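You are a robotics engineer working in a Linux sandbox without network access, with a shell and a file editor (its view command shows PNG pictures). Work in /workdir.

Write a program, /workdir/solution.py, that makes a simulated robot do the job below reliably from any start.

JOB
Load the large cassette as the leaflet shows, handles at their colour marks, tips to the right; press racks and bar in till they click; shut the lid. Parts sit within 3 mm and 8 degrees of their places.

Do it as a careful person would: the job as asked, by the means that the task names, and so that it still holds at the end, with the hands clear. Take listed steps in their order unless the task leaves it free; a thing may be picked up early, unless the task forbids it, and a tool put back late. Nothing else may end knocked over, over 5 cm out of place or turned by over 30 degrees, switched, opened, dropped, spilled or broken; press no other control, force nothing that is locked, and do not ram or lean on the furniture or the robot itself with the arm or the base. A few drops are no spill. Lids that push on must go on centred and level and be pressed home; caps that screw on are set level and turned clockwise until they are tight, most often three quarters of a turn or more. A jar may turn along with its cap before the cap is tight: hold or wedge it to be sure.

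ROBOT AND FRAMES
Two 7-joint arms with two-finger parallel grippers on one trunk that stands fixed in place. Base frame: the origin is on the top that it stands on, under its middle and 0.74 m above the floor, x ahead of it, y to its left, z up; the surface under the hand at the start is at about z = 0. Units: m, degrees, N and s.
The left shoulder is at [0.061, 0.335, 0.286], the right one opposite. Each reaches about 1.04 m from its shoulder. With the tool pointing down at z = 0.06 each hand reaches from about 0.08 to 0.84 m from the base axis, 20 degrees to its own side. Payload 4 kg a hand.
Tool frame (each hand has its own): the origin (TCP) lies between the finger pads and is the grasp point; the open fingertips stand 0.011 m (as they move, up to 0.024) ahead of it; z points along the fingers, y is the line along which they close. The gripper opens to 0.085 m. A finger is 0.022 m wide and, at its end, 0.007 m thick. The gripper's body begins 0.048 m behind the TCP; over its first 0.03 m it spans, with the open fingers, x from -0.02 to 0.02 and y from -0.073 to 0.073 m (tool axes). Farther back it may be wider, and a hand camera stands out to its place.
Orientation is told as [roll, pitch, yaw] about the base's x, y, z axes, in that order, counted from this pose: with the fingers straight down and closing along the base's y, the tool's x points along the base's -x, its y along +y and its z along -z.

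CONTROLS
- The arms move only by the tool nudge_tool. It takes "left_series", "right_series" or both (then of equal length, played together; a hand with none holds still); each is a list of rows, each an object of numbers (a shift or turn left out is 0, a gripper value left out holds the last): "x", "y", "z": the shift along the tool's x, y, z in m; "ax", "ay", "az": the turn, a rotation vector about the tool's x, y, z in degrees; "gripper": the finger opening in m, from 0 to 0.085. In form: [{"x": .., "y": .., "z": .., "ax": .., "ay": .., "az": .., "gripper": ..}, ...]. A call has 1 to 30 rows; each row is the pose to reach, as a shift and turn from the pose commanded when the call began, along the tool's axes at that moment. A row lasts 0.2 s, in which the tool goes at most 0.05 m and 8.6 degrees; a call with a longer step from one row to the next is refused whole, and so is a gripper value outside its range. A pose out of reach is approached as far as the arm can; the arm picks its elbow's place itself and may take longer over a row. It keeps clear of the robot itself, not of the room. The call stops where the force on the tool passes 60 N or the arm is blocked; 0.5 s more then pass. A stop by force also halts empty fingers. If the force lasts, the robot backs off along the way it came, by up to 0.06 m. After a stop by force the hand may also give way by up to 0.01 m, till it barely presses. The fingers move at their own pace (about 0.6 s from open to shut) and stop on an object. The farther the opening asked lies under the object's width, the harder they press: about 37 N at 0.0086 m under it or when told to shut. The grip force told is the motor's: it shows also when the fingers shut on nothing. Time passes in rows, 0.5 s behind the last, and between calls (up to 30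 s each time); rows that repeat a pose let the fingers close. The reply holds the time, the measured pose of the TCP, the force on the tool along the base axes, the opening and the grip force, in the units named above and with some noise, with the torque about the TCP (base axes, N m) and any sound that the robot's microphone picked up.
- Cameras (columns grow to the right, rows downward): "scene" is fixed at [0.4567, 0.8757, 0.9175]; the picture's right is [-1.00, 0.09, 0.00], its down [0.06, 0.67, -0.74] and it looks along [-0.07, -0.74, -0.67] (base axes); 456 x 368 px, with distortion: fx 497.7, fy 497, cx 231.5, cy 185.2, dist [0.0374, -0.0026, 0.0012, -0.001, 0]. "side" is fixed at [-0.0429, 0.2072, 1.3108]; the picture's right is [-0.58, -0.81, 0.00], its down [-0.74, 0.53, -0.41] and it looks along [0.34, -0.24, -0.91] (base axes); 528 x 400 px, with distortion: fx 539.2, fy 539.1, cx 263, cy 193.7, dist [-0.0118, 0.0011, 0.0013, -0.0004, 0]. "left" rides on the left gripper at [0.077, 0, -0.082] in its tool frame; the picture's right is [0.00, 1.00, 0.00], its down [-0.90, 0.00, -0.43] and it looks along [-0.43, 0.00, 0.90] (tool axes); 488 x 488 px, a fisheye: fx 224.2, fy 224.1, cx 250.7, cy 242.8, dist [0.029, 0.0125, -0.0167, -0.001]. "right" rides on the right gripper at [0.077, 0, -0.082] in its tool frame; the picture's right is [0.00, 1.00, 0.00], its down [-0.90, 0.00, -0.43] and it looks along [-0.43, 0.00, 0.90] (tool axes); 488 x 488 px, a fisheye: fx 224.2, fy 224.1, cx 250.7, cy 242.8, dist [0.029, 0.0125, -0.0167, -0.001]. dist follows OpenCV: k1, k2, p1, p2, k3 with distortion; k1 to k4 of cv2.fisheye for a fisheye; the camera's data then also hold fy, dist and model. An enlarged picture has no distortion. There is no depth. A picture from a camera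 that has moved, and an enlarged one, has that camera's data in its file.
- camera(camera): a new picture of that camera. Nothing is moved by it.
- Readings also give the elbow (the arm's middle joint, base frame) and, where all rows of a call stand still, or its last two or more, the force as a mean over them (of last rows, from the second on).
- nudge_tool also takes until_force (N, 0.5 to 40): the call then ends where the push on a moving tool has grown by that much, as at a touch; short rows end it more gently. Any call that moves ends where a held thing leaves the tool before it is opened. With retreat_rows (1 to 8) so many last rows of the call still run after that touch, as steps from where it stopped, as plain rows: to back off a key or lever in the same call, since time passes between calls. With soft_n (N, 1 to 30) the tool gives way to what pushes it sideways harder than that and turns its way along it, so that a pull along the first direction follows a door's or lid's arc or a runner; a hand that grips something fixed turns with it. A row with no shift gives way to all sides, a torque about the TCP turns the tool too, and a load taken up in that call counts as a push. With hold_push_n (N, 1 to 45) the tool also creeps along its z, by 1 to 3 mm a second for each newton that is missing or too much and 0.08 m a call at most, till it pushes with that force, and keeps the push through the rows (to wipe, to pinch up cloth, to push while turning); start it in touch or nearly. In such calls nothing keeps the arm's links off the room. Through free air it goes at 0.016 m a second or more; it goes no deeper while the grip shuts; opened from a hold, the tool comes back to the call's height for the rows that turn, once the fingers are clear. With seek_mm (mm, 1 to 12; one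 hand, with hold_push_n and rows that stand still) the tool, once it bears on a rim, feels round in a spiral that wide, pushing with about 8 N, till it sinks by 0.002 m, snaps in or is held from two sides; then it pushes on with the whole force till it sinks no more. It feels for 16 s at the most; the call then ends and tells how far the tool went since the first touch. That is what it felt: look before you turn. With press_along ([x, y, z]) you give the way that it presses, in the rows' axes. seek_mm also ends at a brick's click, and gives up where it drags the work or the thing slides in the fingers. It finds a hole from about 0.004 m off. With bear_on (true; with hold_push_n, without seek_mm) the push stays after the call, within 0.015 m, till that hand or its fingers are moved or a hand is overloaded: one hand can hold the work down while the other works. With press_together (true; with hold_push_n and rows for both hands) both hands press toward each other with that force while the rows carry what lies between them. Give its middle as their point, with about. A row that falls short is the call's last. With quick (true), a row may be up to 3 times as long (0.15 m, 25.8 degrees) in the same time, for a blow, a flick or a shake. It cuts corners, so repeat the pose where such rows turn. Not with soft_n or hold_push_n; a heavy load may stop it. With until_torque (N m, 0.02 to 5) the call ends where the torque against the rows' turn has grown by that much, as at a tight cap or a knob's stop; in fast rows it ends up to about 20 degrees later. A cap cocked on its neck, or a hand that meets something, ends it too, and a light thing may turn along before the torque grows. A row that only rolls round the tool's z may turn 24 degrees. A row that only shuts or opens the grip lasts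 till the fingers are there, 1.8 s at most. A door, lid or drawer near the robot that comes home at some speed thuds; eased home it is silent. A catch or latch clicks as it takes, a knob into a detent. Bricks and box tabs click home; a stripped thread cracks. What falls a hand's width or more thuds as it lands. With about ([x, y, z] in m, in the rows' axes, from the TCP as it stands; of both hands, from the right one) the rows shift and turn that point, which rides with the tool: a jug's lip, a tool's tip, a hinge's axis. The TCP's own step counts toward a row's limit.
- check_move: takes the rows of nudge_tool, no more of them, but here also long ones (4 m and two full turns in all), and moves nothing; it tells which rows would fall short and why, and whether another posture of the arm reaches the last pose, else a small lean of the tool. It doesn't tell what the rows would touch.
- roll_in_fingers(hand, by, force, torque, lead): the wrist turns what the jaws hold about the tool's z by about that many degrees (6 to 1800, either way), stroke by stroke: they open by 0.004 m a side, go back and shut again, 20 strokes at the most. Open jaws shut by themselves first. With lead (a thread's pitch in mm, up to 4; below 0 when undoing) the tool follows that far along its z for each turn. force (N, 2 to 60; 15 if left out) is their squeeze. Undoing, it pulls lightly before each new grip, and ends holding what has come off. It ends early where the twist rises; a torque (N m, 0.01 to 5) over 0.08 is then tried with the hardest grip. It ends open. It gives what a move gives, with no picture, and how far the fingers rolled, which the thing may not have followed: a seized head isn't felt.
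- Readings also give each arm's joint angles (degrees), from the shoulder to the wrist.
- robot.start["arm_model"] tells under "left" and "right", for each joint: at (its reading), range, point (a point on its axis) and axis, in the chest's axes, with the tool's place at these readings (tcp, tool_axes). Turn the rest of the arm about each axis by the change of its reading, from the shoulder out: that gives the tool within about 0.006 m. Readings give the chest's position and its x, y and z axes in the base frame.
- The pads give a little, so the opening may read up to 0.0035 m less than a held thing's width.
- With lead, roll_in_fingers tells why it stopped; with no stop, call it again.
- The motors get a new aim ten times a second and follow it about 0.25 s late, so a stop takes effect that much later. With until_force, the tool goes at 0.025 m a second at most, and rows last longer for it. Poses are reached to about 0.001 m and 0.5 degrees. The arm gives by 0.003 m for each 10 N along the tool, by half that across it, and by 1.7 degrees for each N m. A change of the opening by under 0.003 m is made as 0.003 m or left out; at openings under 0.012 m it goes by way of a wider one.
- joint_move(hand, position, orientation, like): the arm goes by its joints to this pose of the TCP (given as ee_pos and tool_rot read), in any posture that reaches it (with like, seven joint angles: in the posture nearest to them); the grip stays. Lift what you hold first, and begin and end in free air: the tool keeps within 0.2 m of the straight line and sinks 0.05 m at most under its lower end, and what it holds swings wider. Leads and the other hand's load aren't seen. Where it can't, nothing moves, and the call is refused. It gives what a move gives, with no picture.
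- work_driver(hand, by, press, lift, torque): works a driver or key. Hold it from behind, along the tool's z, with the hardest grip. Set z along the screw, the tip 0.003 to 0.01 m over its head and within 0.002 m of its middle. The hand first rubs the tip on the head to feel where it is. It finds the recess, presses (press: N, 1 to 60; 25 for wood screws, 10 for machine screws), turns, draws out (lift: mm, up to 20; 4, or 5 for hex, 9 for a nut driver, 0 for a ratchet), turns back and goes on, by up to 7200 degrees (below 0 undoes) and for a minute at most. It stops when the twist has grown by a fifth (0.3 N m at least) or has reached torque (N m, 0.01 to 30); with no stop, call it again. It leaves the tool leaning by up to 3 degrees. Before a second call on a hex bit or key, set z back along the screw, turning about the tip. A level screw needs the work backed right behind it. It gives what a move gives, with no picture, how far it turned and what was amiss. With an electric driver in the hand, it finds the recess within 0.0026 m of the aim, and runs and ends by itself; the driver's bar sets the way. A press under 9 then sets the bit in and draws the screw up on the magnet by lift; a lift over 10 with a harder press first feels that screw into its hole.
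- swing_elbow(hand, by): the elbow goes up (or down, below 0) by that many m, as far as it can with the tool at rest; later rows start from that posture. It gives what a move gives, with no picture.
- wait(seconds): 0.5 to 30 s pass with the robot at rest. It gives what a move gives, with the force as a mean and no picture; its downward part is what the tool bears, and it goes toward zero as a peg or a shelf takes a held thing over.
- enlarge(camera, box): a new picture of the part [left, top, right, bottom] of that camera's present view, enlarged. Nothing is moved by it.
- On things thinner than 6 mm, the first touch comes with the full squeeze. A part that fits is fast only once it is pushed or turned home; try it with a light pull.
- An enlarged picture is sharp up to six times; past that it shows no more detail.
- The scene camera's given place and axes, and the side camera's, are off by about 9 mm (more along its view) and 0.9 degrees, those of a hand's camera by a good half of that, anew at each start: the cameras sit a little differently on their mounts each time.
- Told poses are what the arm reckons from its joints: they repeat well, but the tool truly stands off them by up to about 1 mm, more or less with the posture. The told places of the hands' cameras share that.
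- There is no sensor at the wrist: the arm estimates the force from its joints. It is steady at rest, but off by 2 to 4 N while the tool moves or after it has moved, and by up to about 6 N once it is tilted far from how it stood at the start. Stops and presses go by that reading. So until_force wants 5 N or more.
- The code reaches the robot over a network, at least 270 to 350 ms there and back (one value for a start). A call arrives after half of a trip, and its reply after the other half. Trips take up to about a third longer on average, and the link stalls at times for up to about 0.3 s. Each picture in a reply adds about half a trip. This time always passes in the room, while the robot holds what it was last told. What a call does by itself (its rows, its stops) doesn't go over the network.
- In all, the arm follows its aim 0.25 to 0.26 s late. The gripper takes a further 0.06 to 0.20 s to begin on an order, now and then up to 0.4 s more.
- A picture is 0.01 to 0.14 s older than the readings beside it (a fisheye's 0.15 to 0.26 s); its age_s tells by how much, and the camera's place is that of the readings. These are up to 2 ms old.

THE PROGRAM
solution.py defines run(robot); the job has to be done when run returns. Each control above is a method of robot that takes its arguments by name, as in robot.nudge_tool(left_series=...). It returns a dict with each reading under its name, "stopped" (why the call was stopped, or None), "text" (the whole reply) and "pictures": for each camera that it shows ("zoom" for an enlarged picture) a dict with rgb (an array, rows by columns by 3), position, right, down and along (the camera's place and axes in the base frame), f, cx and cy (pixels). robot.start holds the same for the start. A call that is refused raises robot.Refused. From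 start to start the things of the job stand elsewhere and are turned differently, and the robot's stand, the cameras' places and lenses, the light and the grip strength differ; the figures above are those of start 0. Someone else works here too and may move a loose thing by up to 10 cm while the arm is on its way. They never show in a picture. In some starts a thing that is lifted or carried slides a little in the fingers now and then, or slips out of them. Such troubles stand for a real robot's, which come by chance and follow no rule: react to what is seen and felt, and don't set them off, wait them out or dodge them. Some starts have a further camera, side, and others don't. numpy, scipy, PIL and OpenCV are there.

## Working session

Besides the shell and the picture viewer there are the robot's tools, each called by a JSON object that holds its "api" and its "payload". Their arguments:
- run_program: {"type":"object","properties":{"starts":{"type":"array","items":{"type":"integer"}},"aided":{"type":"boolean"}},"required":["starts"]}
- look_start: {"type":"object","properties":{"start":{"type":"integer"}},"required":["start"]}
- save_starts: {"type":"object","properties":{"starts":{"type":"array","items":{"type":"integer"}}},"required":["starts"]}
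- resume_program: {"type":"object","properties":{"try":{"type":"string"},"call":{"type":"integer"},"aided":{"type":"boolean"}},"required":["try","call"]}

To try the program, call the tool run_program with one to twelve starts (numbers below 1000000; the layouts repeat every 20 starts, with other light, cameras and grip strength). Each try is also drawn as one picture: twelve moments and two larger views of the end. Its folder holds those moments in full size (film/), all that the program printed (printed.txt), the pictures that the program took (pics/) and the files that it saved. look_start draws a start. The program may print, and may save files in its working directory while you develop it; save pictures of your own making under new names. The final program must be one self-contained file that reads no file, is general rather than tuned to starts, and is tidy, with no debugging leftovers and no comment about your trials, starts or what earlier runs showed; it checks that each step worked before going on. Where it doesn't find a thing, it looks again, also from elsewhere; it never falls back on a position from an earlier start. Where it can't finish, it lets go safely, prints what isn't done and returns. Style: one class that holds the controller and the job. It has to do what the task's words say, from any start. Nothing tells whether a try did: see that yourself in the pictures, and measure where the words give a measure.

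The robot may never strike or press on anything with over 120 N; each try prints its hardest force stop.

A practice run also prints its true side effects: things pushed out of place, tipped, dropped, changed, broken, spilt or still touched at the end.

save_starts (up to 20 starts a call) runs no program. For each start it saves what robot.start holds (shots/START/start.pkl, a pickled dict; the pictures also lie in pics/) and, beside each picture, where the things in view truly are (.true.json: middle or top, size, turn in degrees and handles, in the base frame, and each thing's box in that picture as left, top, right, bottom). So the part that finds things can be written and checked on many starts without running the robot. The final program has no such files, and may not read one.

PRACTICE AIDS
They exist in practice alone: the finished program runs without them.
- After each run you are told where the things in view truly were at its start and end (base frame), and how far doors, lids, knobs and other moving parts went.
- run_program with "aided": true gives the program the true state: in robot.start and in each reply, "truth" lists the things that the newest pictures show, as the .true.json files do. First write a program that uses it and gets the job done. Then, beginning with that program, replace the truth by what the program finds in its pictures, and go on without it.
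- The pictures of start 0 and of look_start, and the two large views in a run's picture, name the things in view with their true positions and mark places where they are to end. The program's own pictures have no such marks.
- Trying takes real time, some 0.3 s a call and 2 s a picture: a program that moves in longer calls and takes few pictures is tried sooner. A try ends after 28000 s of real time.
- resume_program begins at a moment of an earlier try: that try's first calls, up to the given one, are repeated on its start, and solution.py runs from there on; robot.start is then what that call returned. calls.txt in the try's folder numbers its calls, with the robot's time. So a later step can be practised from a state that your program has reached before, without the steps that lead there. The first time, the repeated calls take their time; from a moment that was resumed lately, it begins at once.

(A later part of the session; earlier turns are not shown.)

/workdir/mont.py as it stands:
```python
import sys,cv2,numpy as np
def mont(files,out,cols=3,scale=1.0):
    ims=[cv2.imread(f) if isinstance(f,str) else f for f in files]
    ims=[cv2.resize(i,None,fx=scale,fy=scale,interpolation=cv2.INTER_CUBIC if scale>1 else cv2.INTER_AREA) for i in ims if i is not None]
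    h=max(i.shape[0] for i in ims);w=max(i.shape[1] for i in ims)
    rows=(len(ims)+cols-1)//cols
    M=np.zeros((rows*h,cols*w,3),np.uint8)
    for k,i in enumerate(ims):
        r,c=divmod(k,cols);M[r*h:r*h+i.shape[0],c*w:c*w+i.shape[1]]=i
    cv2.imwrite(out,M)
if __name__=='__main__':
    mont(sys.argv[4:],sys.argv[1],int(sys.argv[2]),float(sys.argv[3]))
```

View /workdir/v/a.png

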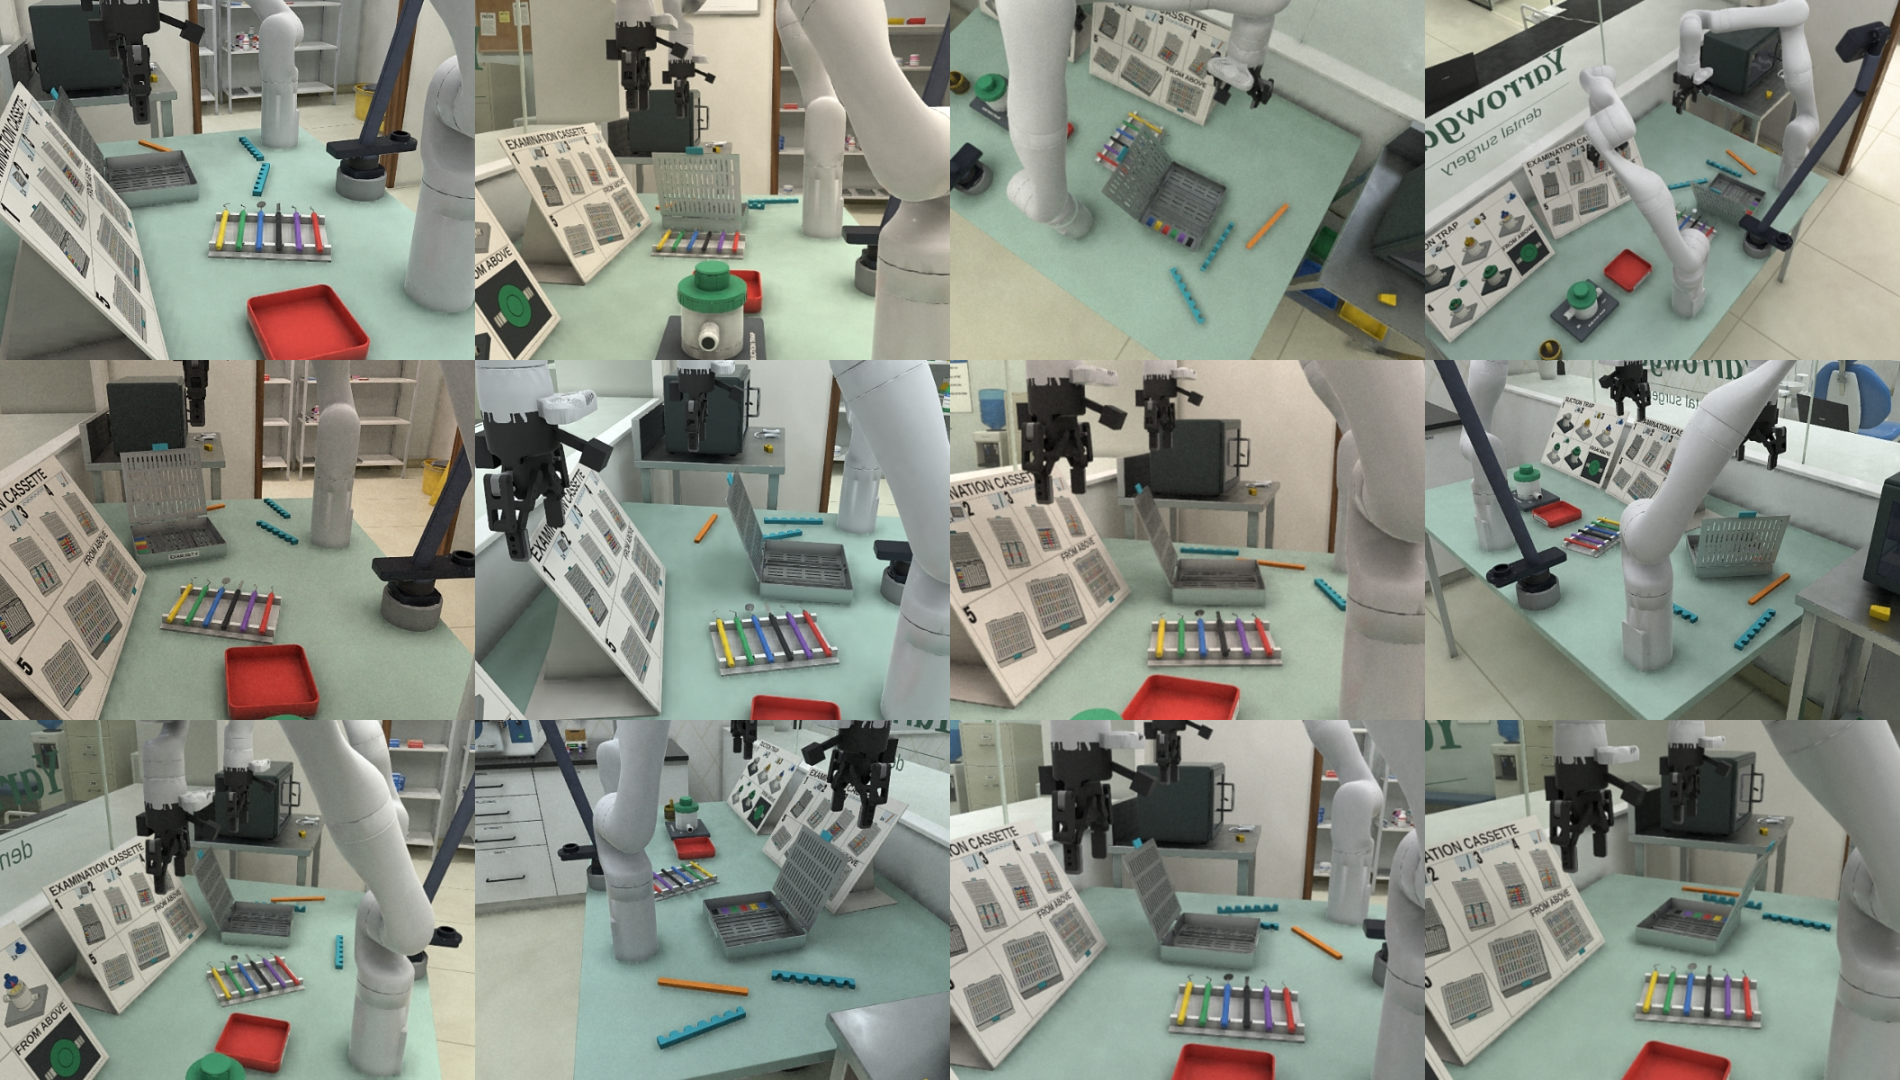

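```bash
cd /workdir; mkdir -p dev; cat > dev/ex_base.py <<'E'
import numpy as np, cv2, pickle
from scipy.spatial.transform import Rotation as Rot
np.set_printoptions(precision=4,suppress=True,linewidth=200)
R0=np.diag([-1.,1,-1])
def rot_of(rpy): return Rot.from_euler('xyz',rpy,degrees=True).as_matrix()@R0
def rz(a): return Rot.from_euler('z',a,degrees=True).as_matrix()
class C:
    def __init__(s,robot):
        s.r=robot; s.last=robot.start; s.n=0
        s.cmd={h:(np.array(robot.start[h+'_ee_pos']),rot_of(robot.start[h+'_tool_rot'])) for h in('left','right')}
        s.mount={}
        for h in s.cmd:
            if h in robot.start.get('pictures',{}):
                p=robot.start['pictures'][h]; P,R=s.cmd[h]
                s.mount[h]=(R.T@(p['position']-P),R.T@np.array([p['right'],p['down'],p['along']]).T,p)
    def pose(s,h): return np.array(s.last[h+'_ee_pos']),rot_of(s.last[h+'_tool_rot'])
    def move(s,h,p,R=None,g=None,step=0.04,turn=8,hold=0,quiet=False,**kw):
        p0,Ra=s.cmd[h]; p=np.array(p,float); R=Ra if R is None else R
        d=Ra.T@(p-p0); rv=Rot.from_matrix(Ra.T@R).as_rotvec(degrees=True)
        n=int(max(1,np.ceil(np.linalg.norm(d)/step),np.ceil(np.linalg.norm(rv)/turn)))
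        rows=[dict(zip(('x','y','z','ax','ay','az'),map(float,np.r_[d,rv]*min(1,(i+1)/n)))) for i in range(n+hold)]
        if g is not None:
            for r in rows:r['gripper']=g
        s.last=s.r.nudge_tool(**{h+'_series':rows},**kw); s.cmd[h]=(p,R)
        P,Rm=s.pose(h)
        if s.last['stopped']: s.cmd[h]=(P,Rm)
        extra=[l for l in s.last['text'].split('\n') if not l.startswith(('left','right','chest','time_s'))]
        if not quiet: print(h,'at',P,'err',((P-p)*1000).round(1),Rot.from_matrix(Rm@R.T).as_rotvec(degrees=True).round(2),'F',s.last[h+'_ft_force'],'g',s.last[h+'_grip_width'],s.last[h+'_grip_force'],'q',s.last[h+'_joint angles'],s.last['stopped'] or '',*extra)
        return s.last
    def zoom(s,h,pt,rad,name=None):
        P,R=s.pose(h); t,Rc,k=s.mount[h]
        v=(R@Rc).T@(np.array(pt)-P-R@t)
        th=np.arctan2(np.hypot(v[0],v[1]),v[2]); d=k['dist']
        r=th*(1+d[0]*th**2+d[1]*th**4+d[2]*th**6+d[3]*th**8)*k['f']
        u=np.array([k['cx'],k['cy']])+r*v[:2]/max(1e-9,np.hypot(v[0],v[1]))
        w=max(41,k['f']*np.arctan(rad/np.linalg.norm(v)))
        box=[int(max(0,u[0]-w)),int(max(0,u[1]-w)),int(min(487,u[0]+w)),int(min(487,u[1]+w))]
        rep=s.r.enlarge(camera=h,box=box)
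        pic=rep['pictures']['zoom']; pic['tool']=(P,R); pic['truth']=rep.get('truth'); pic['grip']=s.last[h+'_grip_width']
        s.n+=1
        pickle.dump(pic,open((name or 'z%02d'%s.n)+'.pkl','wb'))
        return pic
    def truth(s,h,*names):
        t=s.r.enlarge(camera=h,box=[200,200,280,280])['truth']
        for x in t:
            if any(n in x['name'] for n in names): print('   TRUTH',x['name'],x['centre'],x.get('yaw'),x.get('tilt'),x.get('foot_top_z'),x.get('now',''))
        return t
E
cat dev/ex_base.py > solution.py; cat >> solution.py <<'E'
def run(robot):
    c=C(robot); h='right'
    c.move('left',[0.45,0.15,0.36])
    c.move('left',[0.40,0.42,0.36])
    K=np.array([0.323,-0.176,0.0]); Rk=rz(4)
    for i,y in enumerate((0,45,90,135,180,225)):
        c.move(h,[0.323,-0.2,0.26],rot_of([0,0,y]),hold=2)
        c.zoom(h,K,0.135,f'cal{i}')
    c.move(h,[0.323,-0.2,0.26],rot_of([0,0,94]))
    c.move(h,[0.323,-0.17,0.10],rot_of([0,0,94]),hold=2)
    for i,(x,y) in enumerate(((-.06,-.05),(0.06,-.05),(-.06,.04),(.06,.04))):
        c.zoom(h,K+Rk@[x,y,0.003],0.06,f'q{i}')
    c.zoom(h,K+Rk@[0,0.085,0.025],0.025,'holderB')
    c.zoom(h,K+Rk@[0,-0.085,0.025],0.025,'holderF')
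    c.move(h,[0.40,-0.23,0.10],rot_of([0,0,4]),hold=2)
    c.zoom(h,K+Rk@[0,0.085,0.025],0.025,'holderB2')
    c.zoom(h,K+Rk@[0,-0.085,0.025],0.025,'holderF2')
    c.zoom(h,K+Rk@[0.04,0.0,0.003],0.05,'chan2')
    c.move(h,[0.47,-0.375,0.08],rot_of([0,0,0]),hold=2)
    c.zoom(h,[0.408,-0.374,0.01],0.085,'rackside')
    c.zoom(h,[0.408,-0.374,0.01],0.03,'rackside2')
    c.move(h,[0.38,-0.33,0.08],rot_of([0,0,0]),hold=2)
    c.zoom(h,[0.30,-0.308,0.01],0.085,'rackup')
    c.move(h,[0.36,-0.41,0.08],rot_of([0,0,0]),hold=2)
    c.zoom(h,[0.285,-0.437,0.01],0.095,'bar')
    c.move(h,[0.36,-0.35,0.30],rot_of([0,0,0]),hold=2)
    c.move(h,[0.36,0.12,0.30],rot_of([0,0,0]),hold=2)
    c.move(h,[0.39,0.12,0.12],rot_of([0,0,24]),hold=2)
    c.zoom(h,[0.35,0.06,0.02],0.11,'inst')
    c.zoom(h,[0.39,0.0,0.02],0.05,'tips1')
    c.zoom(h,[0.33,-0.03,0.02],0.05,'tips2')
    c.move(h,[0.39,0.12,0.30],rot_of([0,0,11]),hold=2)
    c.move(h,[0.47,0.125,0.27],rot_of([0,-40,11]),hold=2)
    Rl=rz(11); L=np.array([0.622,0.156,0.133])
    def lp(a,b): return L+Rl@[0,-a,0]+Rl@[0.59*b,0,0.81*b]
    for i,(a,b) in enumerate(((-0.05,0.055),(0.05,0.055),(0.15,0.055),(0,-0.085),(0.14,-0.085))):
        c.zoom(h,lp(a,b),0.06 if i<3 else 0.075,f'leaf{i}')
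E
cat > dev/pk.py <<'E'
import sys,pickle,cv2,glob,numpy as np
sys.path.insert(0,'/workdir')
from mont import mont
run=sorted(glob.glob('/workdir/runs/%s*'%sys.argv[1]))[-1] if sys.argv[1]!='last' else sorted(glob.glob('/workdir/runs/*'))[-1]
ims=[]
for n in sys.argv[4:]:
    im=pickle.load(open(f'{run}/{n}.pkl','rb'))['rgb'][:,:,::-1].copy()
    cv2.putText(im,n,(5,15),0,0.5,(0,255,255),1); ims.append(im)
mont(ims,'/workdir/v/a.png',int(sys.argv[2]),float(sys.argv[3]))
E
```

```text
(no output)
```

{"api": "run_program", "payload": {"starts": [0], "aided": true}}

```text
start 0: the program ran to its end; ended at 61 s after 46 calls; force stops 0; side effects: none; picture: runs/003_start0/film.png
truly, at the start (base frame, m): large steel cassette middle [0.323, -0.176, 0.018], turned 4.0 degrees; blue mirror middle [0.37, 0.057, 0.019], turned -66.0 degrees; yellow probe middle [0.427, 0.087, 0.019], turned -66.0 degrees; red scaler middle [0.28, 0.022, 0.019], turned -66.0 degrees; green plugger middle [0.397, 0.074, 0.019], turned -66.0 degrees; purple burnisher middle [0.309, 0.035, 0.019], turned -66.0 degrees; black spatula middle [0.34, 0.045, 0.019], turned -66.0 degrees; notched rack middle [0.3, -0.308, 0.009], turned -90.0 degrees; notched rack middle [0.408, -0.374, 0.006], turned -90.0 degrees; orange holding bar middle [0.285, -0.437, 0.005], turned -87.0 degrees; leaflet middle [0.622, 0.156, 0.133], turned -79.0 degrees; large cassette lid middle [0.314, -0.049, 0.125], turned to 112.0 degrees (shut 0.0, open 112.0); instrument rest middle [0.347, 0.067, 0.01], turned -66.0 degrees; mouth prop middle [0.35, -0.7, 0.129], turned 110.0 degrees; red waste tray middle [0.28, 0.31, 0.014], turned -90.0 degrees; ultraviolet cabinet door middle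 [0.433, -0.774, 0.237], turned to 0.0 degrees (shut 0.0, open 110.0)
truly, at the end (base frame, m): large steel cassette middle [0.323, -0.176, 0.018], turned 4.0 degrees; blue mirror middle [0.37, 0.057, 0.019], turned -66.0 degrees; yellow probe middle [0.427, 0.087, 0.019], turned -66.0 degrees; red scaler middle [0.28, 0.022, 0.019], turned -66.0 degrees; green plugger middle [0.397, 0.074, 0.019], turned -66.0 degrees; purple burnisher middle [0.309, 0.035, 0.019], turned -66.0 degrees; black spatula middle [0.34, 0.045, 0.019], turned -66.0 degrees; notched rack middle [0.3, -0.308, 0.009], turned -90.0 degrees; notched rack middle [0.408, -0.374, 0.006], turned -90.0 degrees; orange holding bar middle [0.285, -0.437, 0.005], turned -87.0 degrees; large cassette lid middle [0.314, -0.049, 0.125], turned to 112.0 degrees (shut 0.0, open 112.0); green trap lid middle [0.29, 0.5, 0.107], turned -90.0 degrees; instrument rest middle [0.347, 0.067, 0.01], turned -66.0 degrees; red waste tray middle [0.28, 0.31, 0.014], turned -90.0 degrees; suction trap middle [0.29, 0.5, 0.049], turned -90.0 degrees; leaflet middle [0.623, 0.62, 0.133], turned -90.0 degrees
truly, parts that move: large cassette lid turns from 0 (shut) to 112 (open) degrees: 112 at the start, 112 to 112 on the way, 112 at the end; ultraviolet cabinet door turns from 0 (shut) to 110 (open) degrees: 0 at the start, 0 to 0 on the way, 0 at the end
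14  0.14 -0.  ] F [1.2, 0.4, -1.4] g 0.0852 0.2 q [110.4, 13.2, 100.1, 116.1, -14.3, 67.1, -139.3] 
right at [ 0.3234 -0.2004  0.2604] err [ 0.4 -0.4  0.4] [0.1 0.1 0.1] F [-1.3, 0.6, -2.3] g 0.0852 0.0 q [120.8, 1.9, 99.6, 116.0, -2.3, 64.3, -110.1] 
right at [ 0.323  -0.2006  0.2604] err [ 0.  -0.6  0.4] [-0.07  0.21  0.  ] F [-1.2, 2.2, -0.9] g 0.0852 0.0 q [125.5, 0.3, 102.6, 115.9, -0.3, 64.5, -67.7] 
right at [ 0.3225 -0.2006  0.2602] err [-0.5 -0.6  0.2] [ 0.1  0.3 -0.2] F [0.6, 1.5, 1.1] g 0.0852 0.0 q [126.2, 0.7, 104.0, 116.0, -1.0, 64.4, -22.0] 
right at [ 0.3225 -0.2007  0.2601] err [-0.5 -0.7  0.1] [-0.14  0.14  0.  ] F [-0.9, -1.0, -0.5] g 0.0852 0.2 q [127.2, 0.9, 104.9, 116.0, -0.8, 64.3, 23.0] 
right at [ 0.3232 -0.2009  0.2603] err [ 0.2 -0.9  0.3] [ 0.11 -0.19 -0.2 ] F [0.3, 1.2, -1.8] g 0.0852 0.1 q [125.0, 2.4, 104.3, 116.2, -2.5, 64.1, -105.9] 
right at [ 0.3218 -0.1706  0.1002] err [-1.2 -0.6  0.2] [-0.01  0.1  -0.1 ] F [-0.7, -0.5, -2.0] g 0.0852 0.0 q [169.8, -28.0, 130.3, 130.2, 36.7, 36.7, -152.9] 
right at [ 0.3659 -0.2047  0.1005] err [-34.1  25.3   0.5] [ 0.32  0.03 40.3 ] F [0.0, 3.3, -1.1] g 0.0852 0.0 q [175.5, -24.8, 150.8, 125.8, 20.9, 34.0, -175.7] 
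right at [ 0.5127 -0.2699  0.08  ] err [ 42.7 105.1   0. ] [ 0.61  0.12 40.5 ] F [-1.0, 0.9, -3.8] g 0.0852 0.0 q [166.7, -39.0, 153.5, 102.9, 23.1, 43.9, -164.6] 
right at [ 0.4151 -0.2937  0.0802] err [35.1 36.3  0.2] [ 0.61  0.12 40.5 ] F [-1.0, 1.9, -2.3] g 0.0852 0.1 q [161.3, -30.2, 152.5, 121.9, 24.0, 33.3, -165.4] 
right at [ 0.4518 -0.3676  0.0792] err [91.8 42.4 -0.8] [ 0.61  0.12 40.5 ] F [-0.3, 3.0, -1.5] g 0.0852 0.0 q [151.3, -33.5, 152.7, 115.1, 24.0, 37.2, -153.7] 
right at [ 0.4138 -0.3229  0.3001] err [53.8 27.1  0.1] [ 0.61  0.12 40.5 ] F [-2.3, 1.7, -2.2] g 0.0852 0.1 q [141.4, -8.5, 138.8, 100.9, 5.3, 72.9, -143.4] 
right at [0.1084 0.0345 0.3029] err [-251.6  -85.5    2.9] [ 0.42  0.05 40.5 ] F [-1.2, 0.7, -0.5] g 0.0852 0.1 q [139.9, 44.4, 109.1, 99.4, -42.2, 96.3, -169.2] 
right at [0.131  0.0548 0.1235] err [-259.   -65.2    3.5] [ 0.29  0.14 40.6 ] F [-0.5, 0.9, -0.4] g 0.0852 0.0 q [124.5, 41.1, 70.0, 114.3, -46.5, 59.0, -147.4] 
right at [0.1313 0.0538 0.3034] err [-258.7  -66.2    3.4] [ 0.46  0.04 40.5 ] F [-1.5, 1.7, -0.6] g 0.0852 0.1 q [135.6, 38.0, 98.1, 95.5, -38.0, 90.6, -164.2] 
right at [0.1884 0.1097 0.2733] err [-281.6  -15.3    3.3] [ 0.52  0.19 40.55] F [1.2, 1.7, -3.6] g 0.0852 0.1 q [155.7, 42.5, 108.6, 125.2, -64.8, 40.3, -144.1]
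```

```bash
cd /workdir; python3 - <<'E'
import pickle,numpy as np
from scipy.spatial.transform import Rotation as Rot
np.set_printoptions(precision=4,suppress=True,linewidth=200)
for s,h in ((0,'left'),(0,'right'),(1,'right'),(3,'right'),(7,'left')):
    d=pickle.load(open(f'shots/{s}/start.pkl','rb'))
    m=d['arm_model'][h]
    R=np.eye(3);t=np.zeros(3);P=[];A=[]
    for a,p,q in zip(m['axis'],m['point'],m['at']):
        a=np.array(a);p=np.array(p);P.append(R@p+t);A.append(R@a)
        Q=Rot.from_rotvec(a/np.linalg.norm(a)*np.radians(-q)).as_matrix()
        t=R@(p-Q@p)+t;R=R@Q
    print(s,h);print(np.c_[P,A]);print(R@m['tcp']+t,(R@np.array(m['tool_axes']).T).T.round(2).tolist())
E
python3 dev/pk.py 003 3 1.3 cal0 cal2 cal4 q0 q1 q2 q3 holderB holderF
```

```text
0 left
[[ 0.06    0.33   -0.1283  0.      0.     -1.    ]
 [ 0.06    0.3354  0.     -0.      1.      0.    ]
 [ 0.06    0.3417  0.2104  0.      0.      1.    ]
 [ 0.06    0.3354  0.4208  0.      1.      0.    ]
 [ 0.0599  0.329   0.6292 -0.     -0.      1.    ]
 [ 0.0599  0.3288  0.7351 -0.      1.0001 -0.    ]
 [ 0.0599  0.3287  0.9026 -0.0002  0.0001  1.    ]]
[0.0599 0.3287 1.0446] [[-1.0, 0.0, -0.0], [-0.0, -1.0, 0.0], [-0.0, 0.0, 1.0]]
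0 right
[[ 0.06   -0.33   -0.1283  0.      0.      1.    ]
 [ 0.06   -0.3354 -0.      0.      1.      0.    ]
 [ 0.06   -0.3417  0.2104  0.     -0.     -1.    ]
 [ 0.06   -0.3354  0.4208  0.0001  1.     -0.    ]
 [ 0.06   -0.329   0.6292 -0.0001 -0.0001 -1.    ]
 [ 0.06   -0.3287  0.7351  0.0002  1.     -0.    ]
 [ 0.06   -0.3285  0.9026 -0.0001 -0.0001 -1.    ]]
[ 0.06   -0.3285  1.0446] [[-1.0, 0.0, 0.0], [-0.0, -1.0, 0.0], [0.0, 0.0, 1.0]]
1 right
[[ 0.06   -0.33   -0.1283  0.      0.      1.    ]
 [ 0.0599 -0.3354  0.     -0.      1.      0.    ]
 [ 0.06   -0.3417  0.2105 -0.      0.     -1.    ]
 [ 0.06   -0.3354  0.4209 -0.      1.      0.    ]
 [ 0.06   -0.329   0.6293 -0.0001  0.     -1.    ]
 [ 0.06   -0.3288  0.7353 -0.      1.      0.    ]
 [ 0.06   -0.3286  0.9028 -0.0001 -0.     -1.    ]]
[ 0.0601 -0.3286  1.0448] [[-1.0, -0.0, 0.0], [0.0, -1.0, 0.0], [0.0, 0.0, 1.0]]
3 right
[[ 0.06   -0.33   -0.1283  0.      0.      1.    ]
 [ 0.06   -0.3353  0.      0.      1.      0.    ]
 [ 0.06   -0.3417  0.2104  0.      0.     -1.    ]
 [ 0.06   -0.3354  0.4208 -0.      1.      0.    ]
 [ 0.06   -0.329   0.6293  0.0001  0.     -0.9999]
 [ 0.0601 -0.3289  0.7352 -0.      1.      0.    ]
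 [ 0.0601 -0.3287  0.9026  0.      0.     -1.    ]]
[ 0.0601 -0.3287  1.0447] [[-1.0, -0.0, -0.0], [0.0, -1.0, -0.0], [-0.0, -0.0, 1.0]]
7 left
[[ 0.06    0.33   -0.1283  0.      0.     -1.    ]
 [ 0.06    0.3353  0.      0.      1.      0.    ]
 [ 0.06    0.3418  0.2104  0.0001  0.      1.    ]
 [ 0.06    0.3354  0.4208 -0.0001  1.     -0.    ]
 [ 0.06    0.329   0.6292  0.0001 -0.      1.    ]
 [ 0.06    0.3288  0.7352 -0.0001  1.     -0.    ]
 [ 0.06    0.3286  0.9027  0.0001 -0.      1.    ]]
[0.0601 0.3286 1.0447] [[-1.0, -0.0, 0.0], [0.0, -1.0, -0.0], [0.0, -0.0, 1.0]]
```

View /workdir/v/a.png

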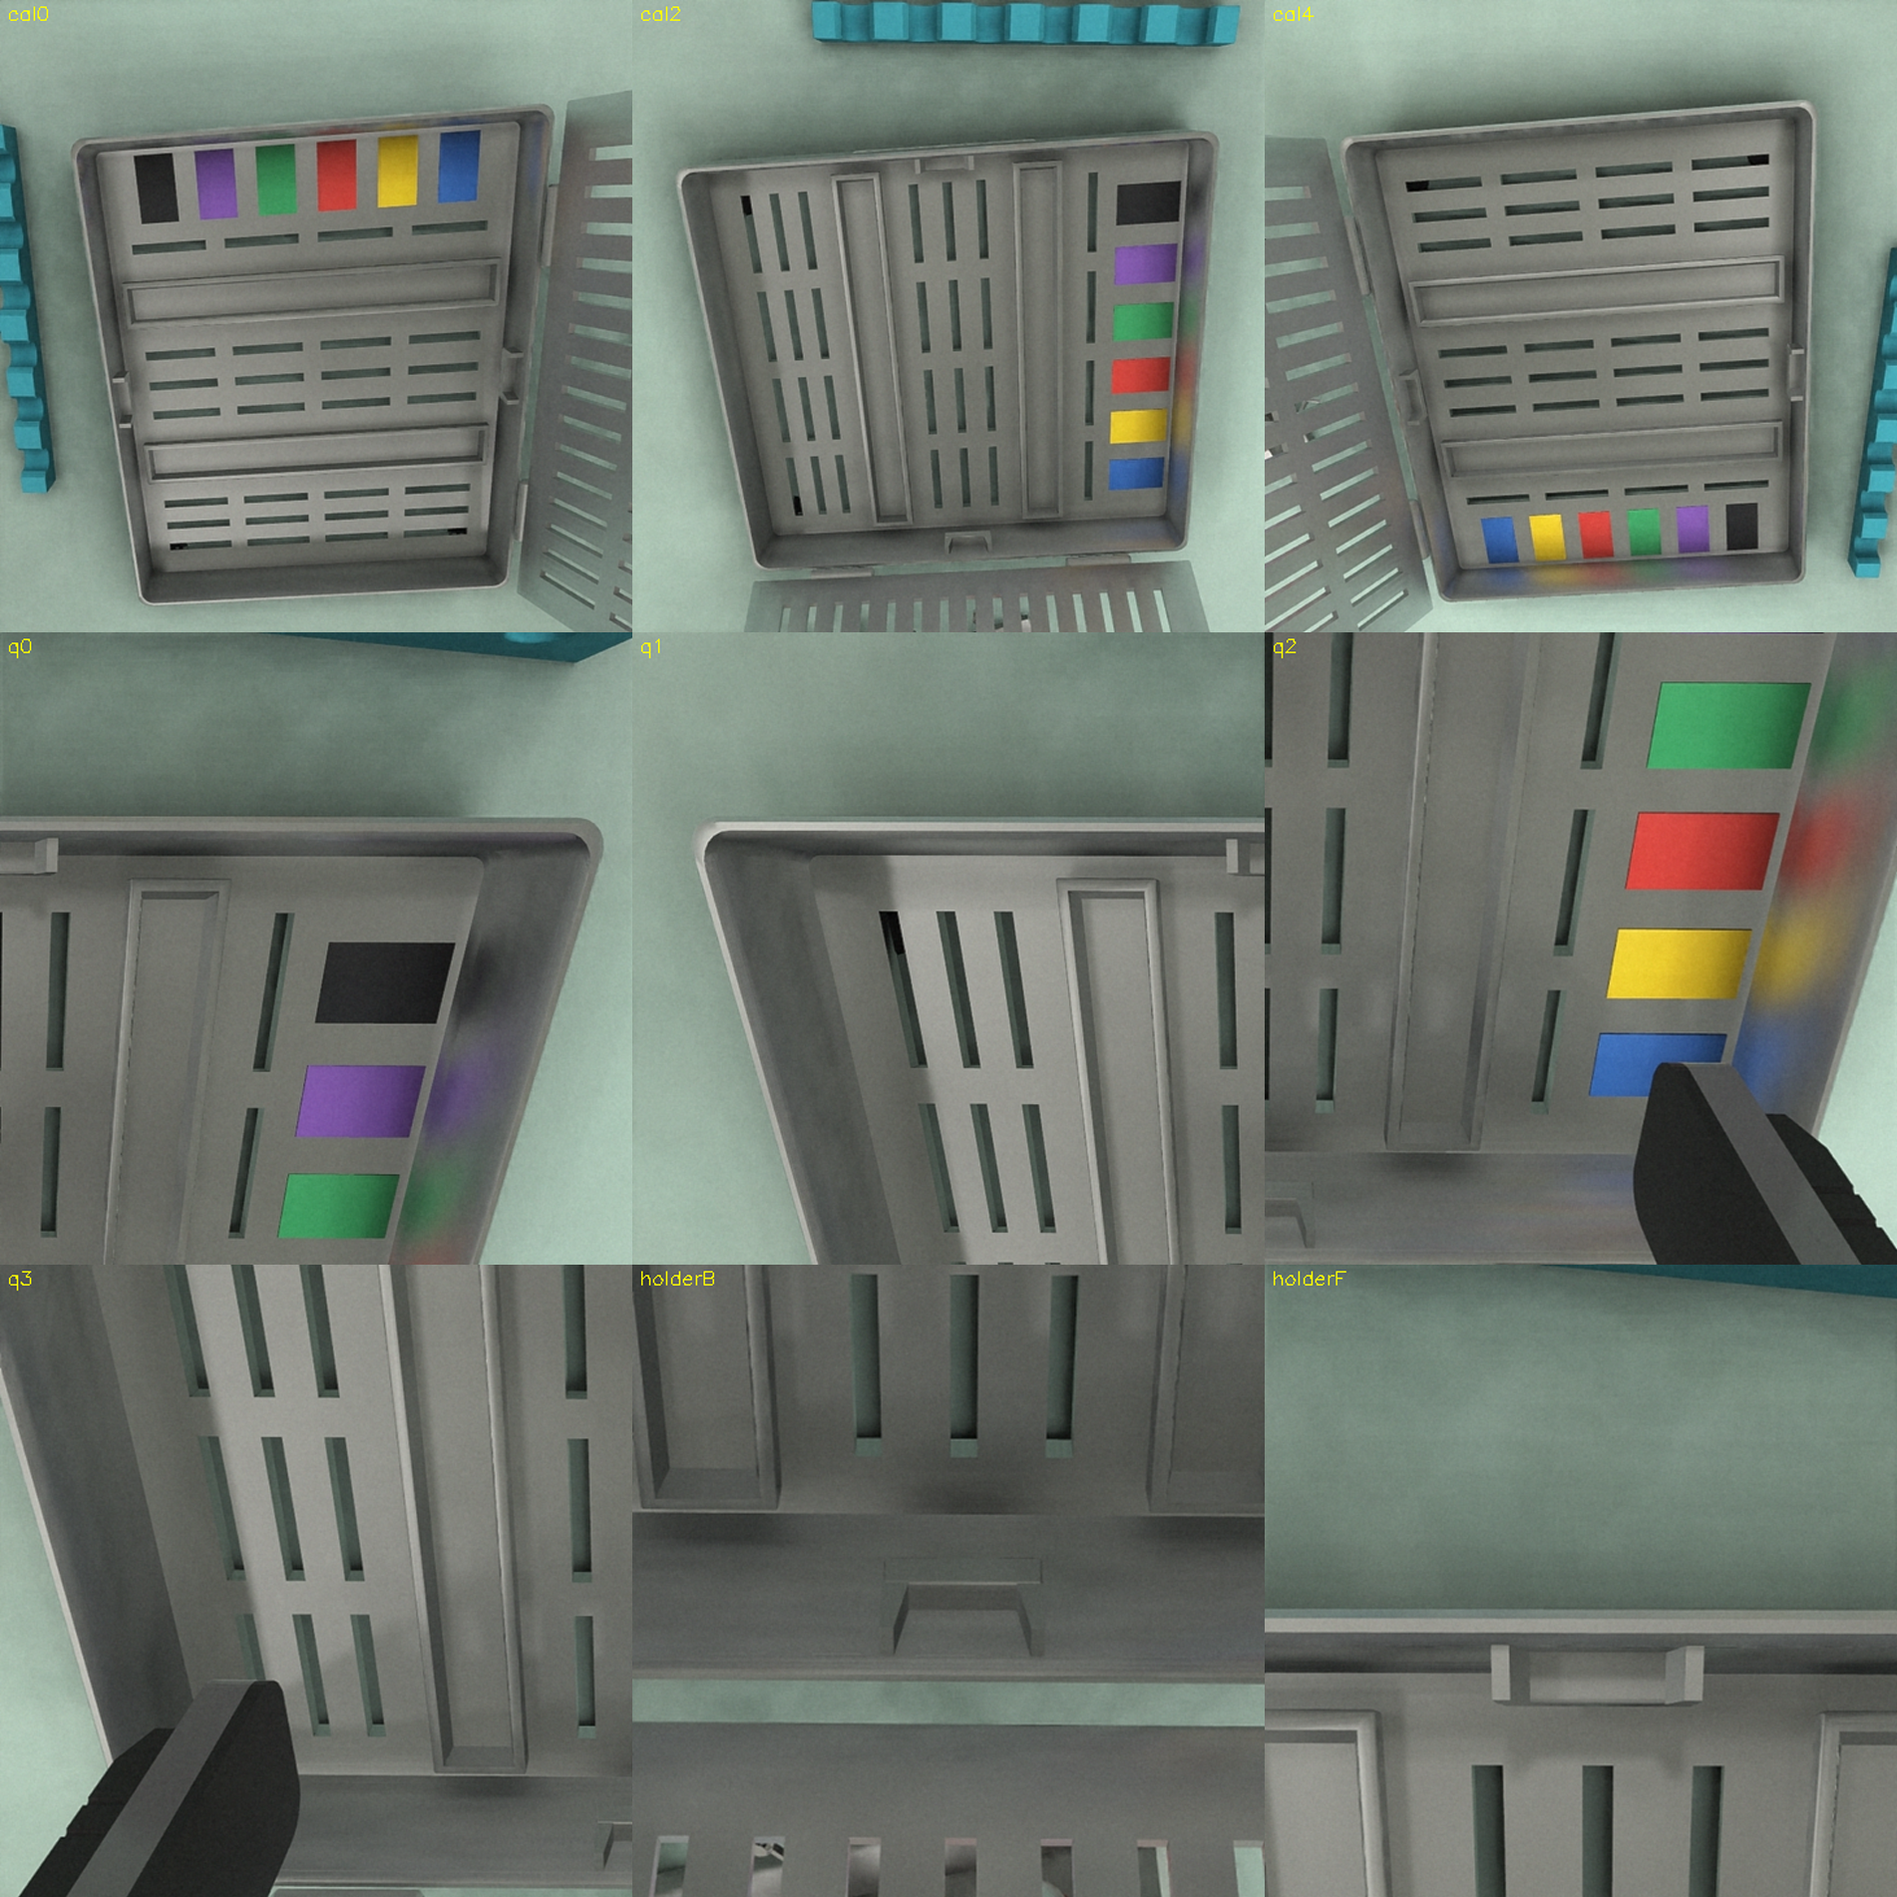

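```bash
cd /workdir; cat >> dev/ex_base.py <<'E'
SH={'left':np.array([0.06,0.335,0.286]),'right':np.array([0.06,-0.335,0.286])}
SG={'left':np.array([-1,1,1,1,1,1,1]),'right':np.array([1,1,-1,1,-1,1,-1])}
LO=np.array([-175,-126,-175,2,-175,-117,-175.]);HI=np.array([175,126,175,145,175,117,175.])
def ry(a): return Rot.from_euler('y',a,degrees=True).as_matrix()
def zyz(M): return np.degrees([np.arctan2(M[1,2],M[0,2]),np.arccos(np.clip(M[2,2],-1,1)),np.arctan2(M[2,1],-M[2,0])])
def ik(h,p,R,sw):
    a,b=0.4208,0.3143
    w=np.array(p)-0.3095*R[:,2]-SH[h]; d=np.linalg.norm(w)
    if d>a+b-0.01 or d<0.2: return None
    q4=180-np.degrees(np.arccos((a*a+b*b-d*d)/(2*a*b)))
    q2=np.degrees(np.arccos(w[2]/d)-np.arccos((a*a+d*d-b*b)/(2*a*d)))
    az=np.degrees(np.arctan2(w[1],w[0]))
    M=Rot.from_rotvec(w/d*np.radians(sw)).as_matrix()@rz(az)@ry(q2)
    s=zyz(M) if sw else np.array([az,q2,0])
    if q2<0 and sw: s=np.array([s[0]+180,-s[1],s[2]+180])
    t=zyz((M@ry(q4)).T@R@np.diag([-1,-1,1.]))
    return ((np.r_[s,q4,t]+180)%360-180)*SG[h]
def best_ik(h,p,R):
    best=None
    for sw in range(-50,51,10):
        q=ik(h,p,R,sw)
        if q is None: continue
        m=np.minimum(q-LO,HI-q)
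        cost=abs(sw)*0.2+np.sum(np.maximum(0,30-m)**2)/10
        if m.min()>2 and (best is None or cost<best[0]): best=(cost,q)
    return None if best is None else best[1]
def jm(s,h,p,R):
    q=best_ik(h,p,R); t0=s.last['time_s']
    rpy=Rot.from_matrix(R@R0).as_euler('xyz',degrees=True)
    s.last=s.r.joint_move(hand=h,position=[float(v) for v in p],orientation=[float(v) for v in rpy],like=[float(v) for v in q])
    P,Rm=s.pose(h); s.cmd[h]=(np.array(p,float),R)
    print('JM',h,'err',((P-p)*1000).round(1),Rot.from_matrix(Rm@R.T).as_rotvec(degrees=True).round(2),'want',q.round(),'got',s.last[h+'_joint angles'],'dt',round(s.last['time_s']-t0,1),s.last['stopped'] or '',s.last['text'].split('\n')[0])
C.jm=jm
E
cat dev/ex_base.py > solution.py; cat >> solution.py <<'E'
def run(robot):
    c=C(robot); h='right'
    c.move('left',[0.45,0.15,0.36])
    c.move('left',[0.40,0.50,0.36])
    K=np.array([0.323,-0.176,0.0]); Rk=rz(4)
    c.move(h,[0.5,-0.35,0.3])
    c.jm(h,[0.40,-0.23,0.30],rot_of([0,0,4]))
    c.move(h,[0.40,-0.23,0.10],rot_of([0,0,4]),hold=2)
    c.zoom(h,K+Rk@[0,0.085,0.025],0.025,'holderB2')
    c.zoom(h,K+Rk@[0,-0.085,0.025],0.025,'holderF2')
    c.zoom(h,K+Rk@[0.04,0.0,0.003],0.05,'chan2')
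    c.zoom(h,K+Rk@[-0.04,0.05,0.003],0.05,'chan3')
    c.zoom(h,K+Rk@[0,0.0,0.003],0.12,'all2')
    c.move(h,[0.47,-0.375,0.08],rot_of([0,0,0]),hold=2)
    c.zoom(h,[0.408,-0.374,0.01],0.085,'rackside')
    c.zoom(h,[0.408,-0.374,0.01],0.03,'rackside2')
    c.move(h,[0.38,-0.33,0.08],rot_of([0,0,0]),hold=2)
    c.zoom(h,[0.30,-0.308,0.01],0.085,'rackup')
    c.move(h,[0.36,-0.41,0.08],rot_of([0,0,0]),hold=2)
    c.zoom(h,[0.285,-0.437,0.01],0.095,'bar')
    c.move(h,[0.36,-0.35,0.30],rot_of([0,0,0]),hold=2)
    c.jm(h,[0.39,0.12,0.30],rot_of([0,0,24]))
    c.move(h,[0.39,0.12,0.12],rot_of([0,0,24]),hold=2)
    c.zoom(h,[0.35,0.06,0.02],0.11,'inst')
    c.zoom(h,[0.41,0.01,0.02],0.05,'tips1')
    c.zoom(h,[0.33,-0.03,0.02],0.05,'tips2')
    c.move(h,[0.39,0.12,0.30],rot_of([0,0,11]),hold=2)
    c.move(h,[0.47,0.125,0.27],rot_of([0,-40,11]),hold=2)
    Rl=rz(11); L=np.array([0.622,0.156,0.133])
    def lp(a,b): return L+Rl@[0,-a,0]+Rl@[0.59*b,0,0.81*b]
    for i,(a,b) in enumerate(((-0.05,0.055),(0.05,0.055),(0.15,0.055),(0,-0.085),(0.14,-0.085))):
        c.zoom(h,lp(a,b),0.06 if i<3 else 0.075,f'leaf{i}')
    c.move(h,[0.39,0.12,0.30],rot_of([0,0,11]),hold=2)
    c.jm(h,[0.35,0.12,0.30],rot_of([0,0,204]))
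    c.move(h,[0.33,0.10,0.12],rot_of([0,0,204]),hold=2)
    c.zoom(h,[0.35,0.06,0.02],0.11,'inst2')
    c.zoom(h,[0.41,0.01,0.02],0.05,'tips3')
    c.zoom(h,[0.33,-0.03,0.02],0.05,'tips4')
    for g in (0.085,0.04,0.018,0.0):
        c.move(h,[0.33,0.10,0.12],g=g,hold=4)
        P,R=c.pose(h)
        c.zoom(h,P+R@[0,0,0.005],0.07 if g>0.05 else 0.04,'fing%d'%(g*1000))
E
```

```text
(no output)
```

{"api": "run_program", "payload": {"starts": [0], "aided": true}}

```text
start 0: the program ran to its end; ended at 82 s after 44 calls; force stops 0; side effects: none; picture: runs/004_start0/film.png
truly, at the start (base frame, m): large steel cassette middle [0.323, -0.176, 0.018], turned 4.0 degrees; blue mirror middle [0.37, 0.057, 0.019], turned -66.0 degrees; yellow probe middle [0.427, 0.087, 0.019], turned -66.0 degrees; red scaler middle [0.28, 0.022, 0.019], turned -66.0 degrees; green plugger middle [0.397, 0.074, 0.019], turned -66.0 degrees; purple burnisher middle [0.309, 0.035, 0.019], turned -66.0 degrees; black spatula middle [0.34, 0.045, 0.019], turned -66.0 degrees; notched rack middle [0.3, -0.308, 0.009], turned -90.0 degrees; notched rack middle [0.408, -0.374, 0.006], turned -90.0 degrees; orange holding bar middle [0.285, -0.437, 0.005], turned -87.0 degrees; leaflet middle [0.622, 0.156, 0.133], turned -79.0 degrees; large cassette lid middle [0.314, -0.049, 0.125], turned to 112.0 degrees (shut 0.0, open 112.0); instrument rest middle [0.347, 0.067, 0.01], turned -66.0 degrees; mouth prop middle [0.35, -0.7, 0.129], turned 110.0 degrees; red waste tray middle [0.28, 0.31, 0.014], turned -90.0 degrees; ultraviolet cabinet door middle [0.433, -0.774, 0.237], turned to 0.0 degrees (shut 0.0, open 110.0)
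truly, at the end (base frame, m): large steel cassette middle [0.323, -0.176, 0.018], turned 4.0 degrees; blue mirror middle [0.37, 0.057, 0.019], turned -66.0 degrees; yellow probe middle [0.427, 0.087, 0.019], turned -66.0 degrees; red scaler middle [0.28, 0.022, 0.019], turned -66.0 degrees; green plugger middle [0.397, 0.074, 0.019], turned -66.0 degrees; purple burnisher middle [0.309, 0.035, 0.019], turned -66.0 degrees; black spatula middle [0.34, 0.045, 0.019], turned -66.0 degrees; notched rack middle [0.3, -0.308, 0.009], turned -90.0 degrees; notched rack middle [0.408, -0.374, 0.006], turned -90.0 degrees; orange holding bar middle [0.285, -0.437, 0.005], turned -87.0 degrees; instrument rest middle [0.347, 0.067, 0.01], turned -66.0 degrees; large cassette lid middle [0.314, -0.049, 0.125], turned to 112.0 degrees (shut 0.0, open 112.0); red waste tray middle [0.28, 0.31, 0.014], turned -90.0 degrees; green trap lid middle [0.29, 0.5, 0.107], turned -90.0 degrees; leaflet middle [0.622, 0.156, 0.133], turned -79.0 degrees; suction trap middle [0.29, 0.5, 0.049], turned -90.0 degrees
truly, parts that move: large cassette lid turns from 0 (shut) to 112 (open) degrees: 112 at the start, 112 to 112 on the way, 112 at the end; ultraviolet cabinet door turns from 0 (shut) to 110 (open) degrees: 0 at the start, 0 to 0 on the way, 0 at the end
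6.2, 17.7, -67.5, 98.5, 16.7, 75.1, 149.1] dt 16.3  time_s: 22.9
right at [ 0.3997 -0.2303  0.0999] err [-0.3 -0.3 -0.1] [ 0.19  0.11 -0.2 ] F [-0.2, 1.9, 0.2] g 0.0852 0.0 q [-18.9, 34.5, -49.3, 119.5, 38.5, 43.3, 128.9] 
right at [ 0.4697 -0.3753  0.0795] err [-0.3 -0.3 -0.5] [ 0.  -0.2  0. ] F [-0.6, 1.5, -1.1] g 0.0852 0.1 q [-37.3, 41.9, -46.6, 110.1, 42.0, 46.4, 147.4] 
right at [ 0.3793 -0.3297  0.0798] err [-0.7  0.3 -0.2] [-0.  -0.2 -0.1] F [0.1, 2.2, -1.2] g 0.0852 0.0 q [-34.5, 33.6, -47.1, 127.1, 42.9, 36.5, 135.9] 
right at [ 0.3595 -0.4096  0.0802] err [-0.5  0.4  0.2] [ 0.1 -0.2 -0.1] F [0.0, 3.7, -1.0] g 0.0852 0.0 q [-50.8, 33.3, -48.6, 128.6, 44.1, 36.2, 149.3] 
right at [ 0.3595 -0.35    0.3005] err [-0.5  0.   0.5] [0.1 0.  0. ] F [-0.7, 2.1, -1.5] g 0.0852 0.1 q [-77.5, 21.2, -94.7, 106.2, 21.6, 76.6, 157.2] 
JM right err [-0.2  0.  -0.8] [-0.13  0.05 -0.1 ] want [ 47.  37. -15.  57.   9.  87. 145.] got [47.0, 36.5, -14.1, 57.5, 8.4, 87.0, 145.1] dt 6.6  time_s: 44.5
right at [0.3904 0.12   0.1201] err [0.4 0.  0.1] [-0.13  0.05 -0.1 ] F [-1.2, 1.0, -2.0] g 0.0852 0.0 q [46.6, 44.4, -12.9, 77.1, 10.4, 59.8, 142.7] 
right at [0.3899 0.1199 0.3   ] err [-0.1 -0.1  0. ] [-0.06 -0.22 -0.1 ] F [-1.7, 2.0, -0.3] g 0.0852 0.1 q [48.5, 35.9, -11.1, 58.0, 6.7, 86.5, 133.1] 
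right at [0.4704 0.1253 0.27  ] err [0.4 0.3 0. ] [-0.  -0.  -0.1] F [-1.3, 1.5, -2.1] g 0.0852 0.0 q [67.0, 27.4, 6.6, 91.6, 42.5, 42.2, 101.5] 
right at [0.3904 0.1199 0.3   ] err [ 0.4 -0.1  0. ] [-0.2  -0.04 -0.  ] F [0.8, 0.0, -1.8] g 0.0852 0.0 q [48.4, 36.2, -11.2, 57.5, 6.7, 87.0, 133.2] 
JM right err [-0.1  0.   0.2] [0.09 0.04 0.1 ] want [ 57.  33.  -0.  63.  -0.  84. -33.] got [57.5, 31.9, 0.9, 64.1, -0.6, 83.9, -32.6] dt 9.6  time_s: 67.6
right at [0.3294 0.1    0.1196] err [-0.6  0.  -0.4] [0.05 0.13 0.1 ] F [0.7, 1.3, -0.4] g 0.0852 0.0 q [57.7, 37.6, 0.0, 89.6, -0.2, 52.8, -33.5] 
right at [0.3295 0.1001 0.1198] err [-0.5  0.1 -0.2] [0.05 0.13 0.1 ] F [0.7, 1.3, -0.4] g 0.0852 0.0 q [57.7, 37.6, 0.0, 89.5, -0.2, 52.8, -33.5] 
right at [0.3295 0.1001 0.1197] err [-0.5  0.1 -0.3] [0.05 0.13 0.1 ] F [0.7, 1.3, -0.4] g 0.0396 0.2 q [57.7, 37.6, 0.0, 89.5, -0.2, 52.8, -33.5] 
right at [0.3295 0.1001 0.1197] err [-0.5  0.1 -0.3] [0.05 0.13 0.1 ] F [0.7, 1.3, -0.5] g 0.0176 0.0 q [57.7, 37.6, 0.0, 89.5, -0.2, 52.8, -33.5] 
right at [0.3295 0.1001 0.1196] err [-0.5  0.1 -0.4] [0.05 0.13 0.1 ] F [0.7, 1.3, -0.4] g 0.0 29.6 q [57.7, 37.6, 0.0, 89.5, -0.2, 52.8, -33.5]
```

```bash
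cd /workdir; grep JM runs/004*/printed.txt; python3 dev/pk.py 004 3 1.3 leaf0 leaf1 leaf2 leaf3 leaf4 rackside2 holderB2 tips1 tips4
```

```text
JM right err [-0.6 -0.1  0.4] [ 0.2   0.01 -0.2 ] want [-37.  16. -69. 100.  15.  75. 149.] got [-36.2, 17.7, -67.5, 98.5, 16.7, 75.1, 149.1] dt 16.3  time_s: 22.9
JM right err [-0.2  0.  -0.8] [-0.13  0.05 -0.1 ] want [ 47.  37. -15.  57.   9.  87. 145.] got [47.0, 36.5, -14.1, 57.5, 8.4, 87.0, 145.1] dt 6.6  time_s: 44.5
JM right err [-0.1  0.   0.2] [0.09 0.04 0.1 ] want [ 57.  33.  -0.  63.  -0.  84. -33.] got [57.5, 31.9, 0.9, 64.1, -0.6, 83.9, -32.6] dt 9.6  time_s: 67.6
```

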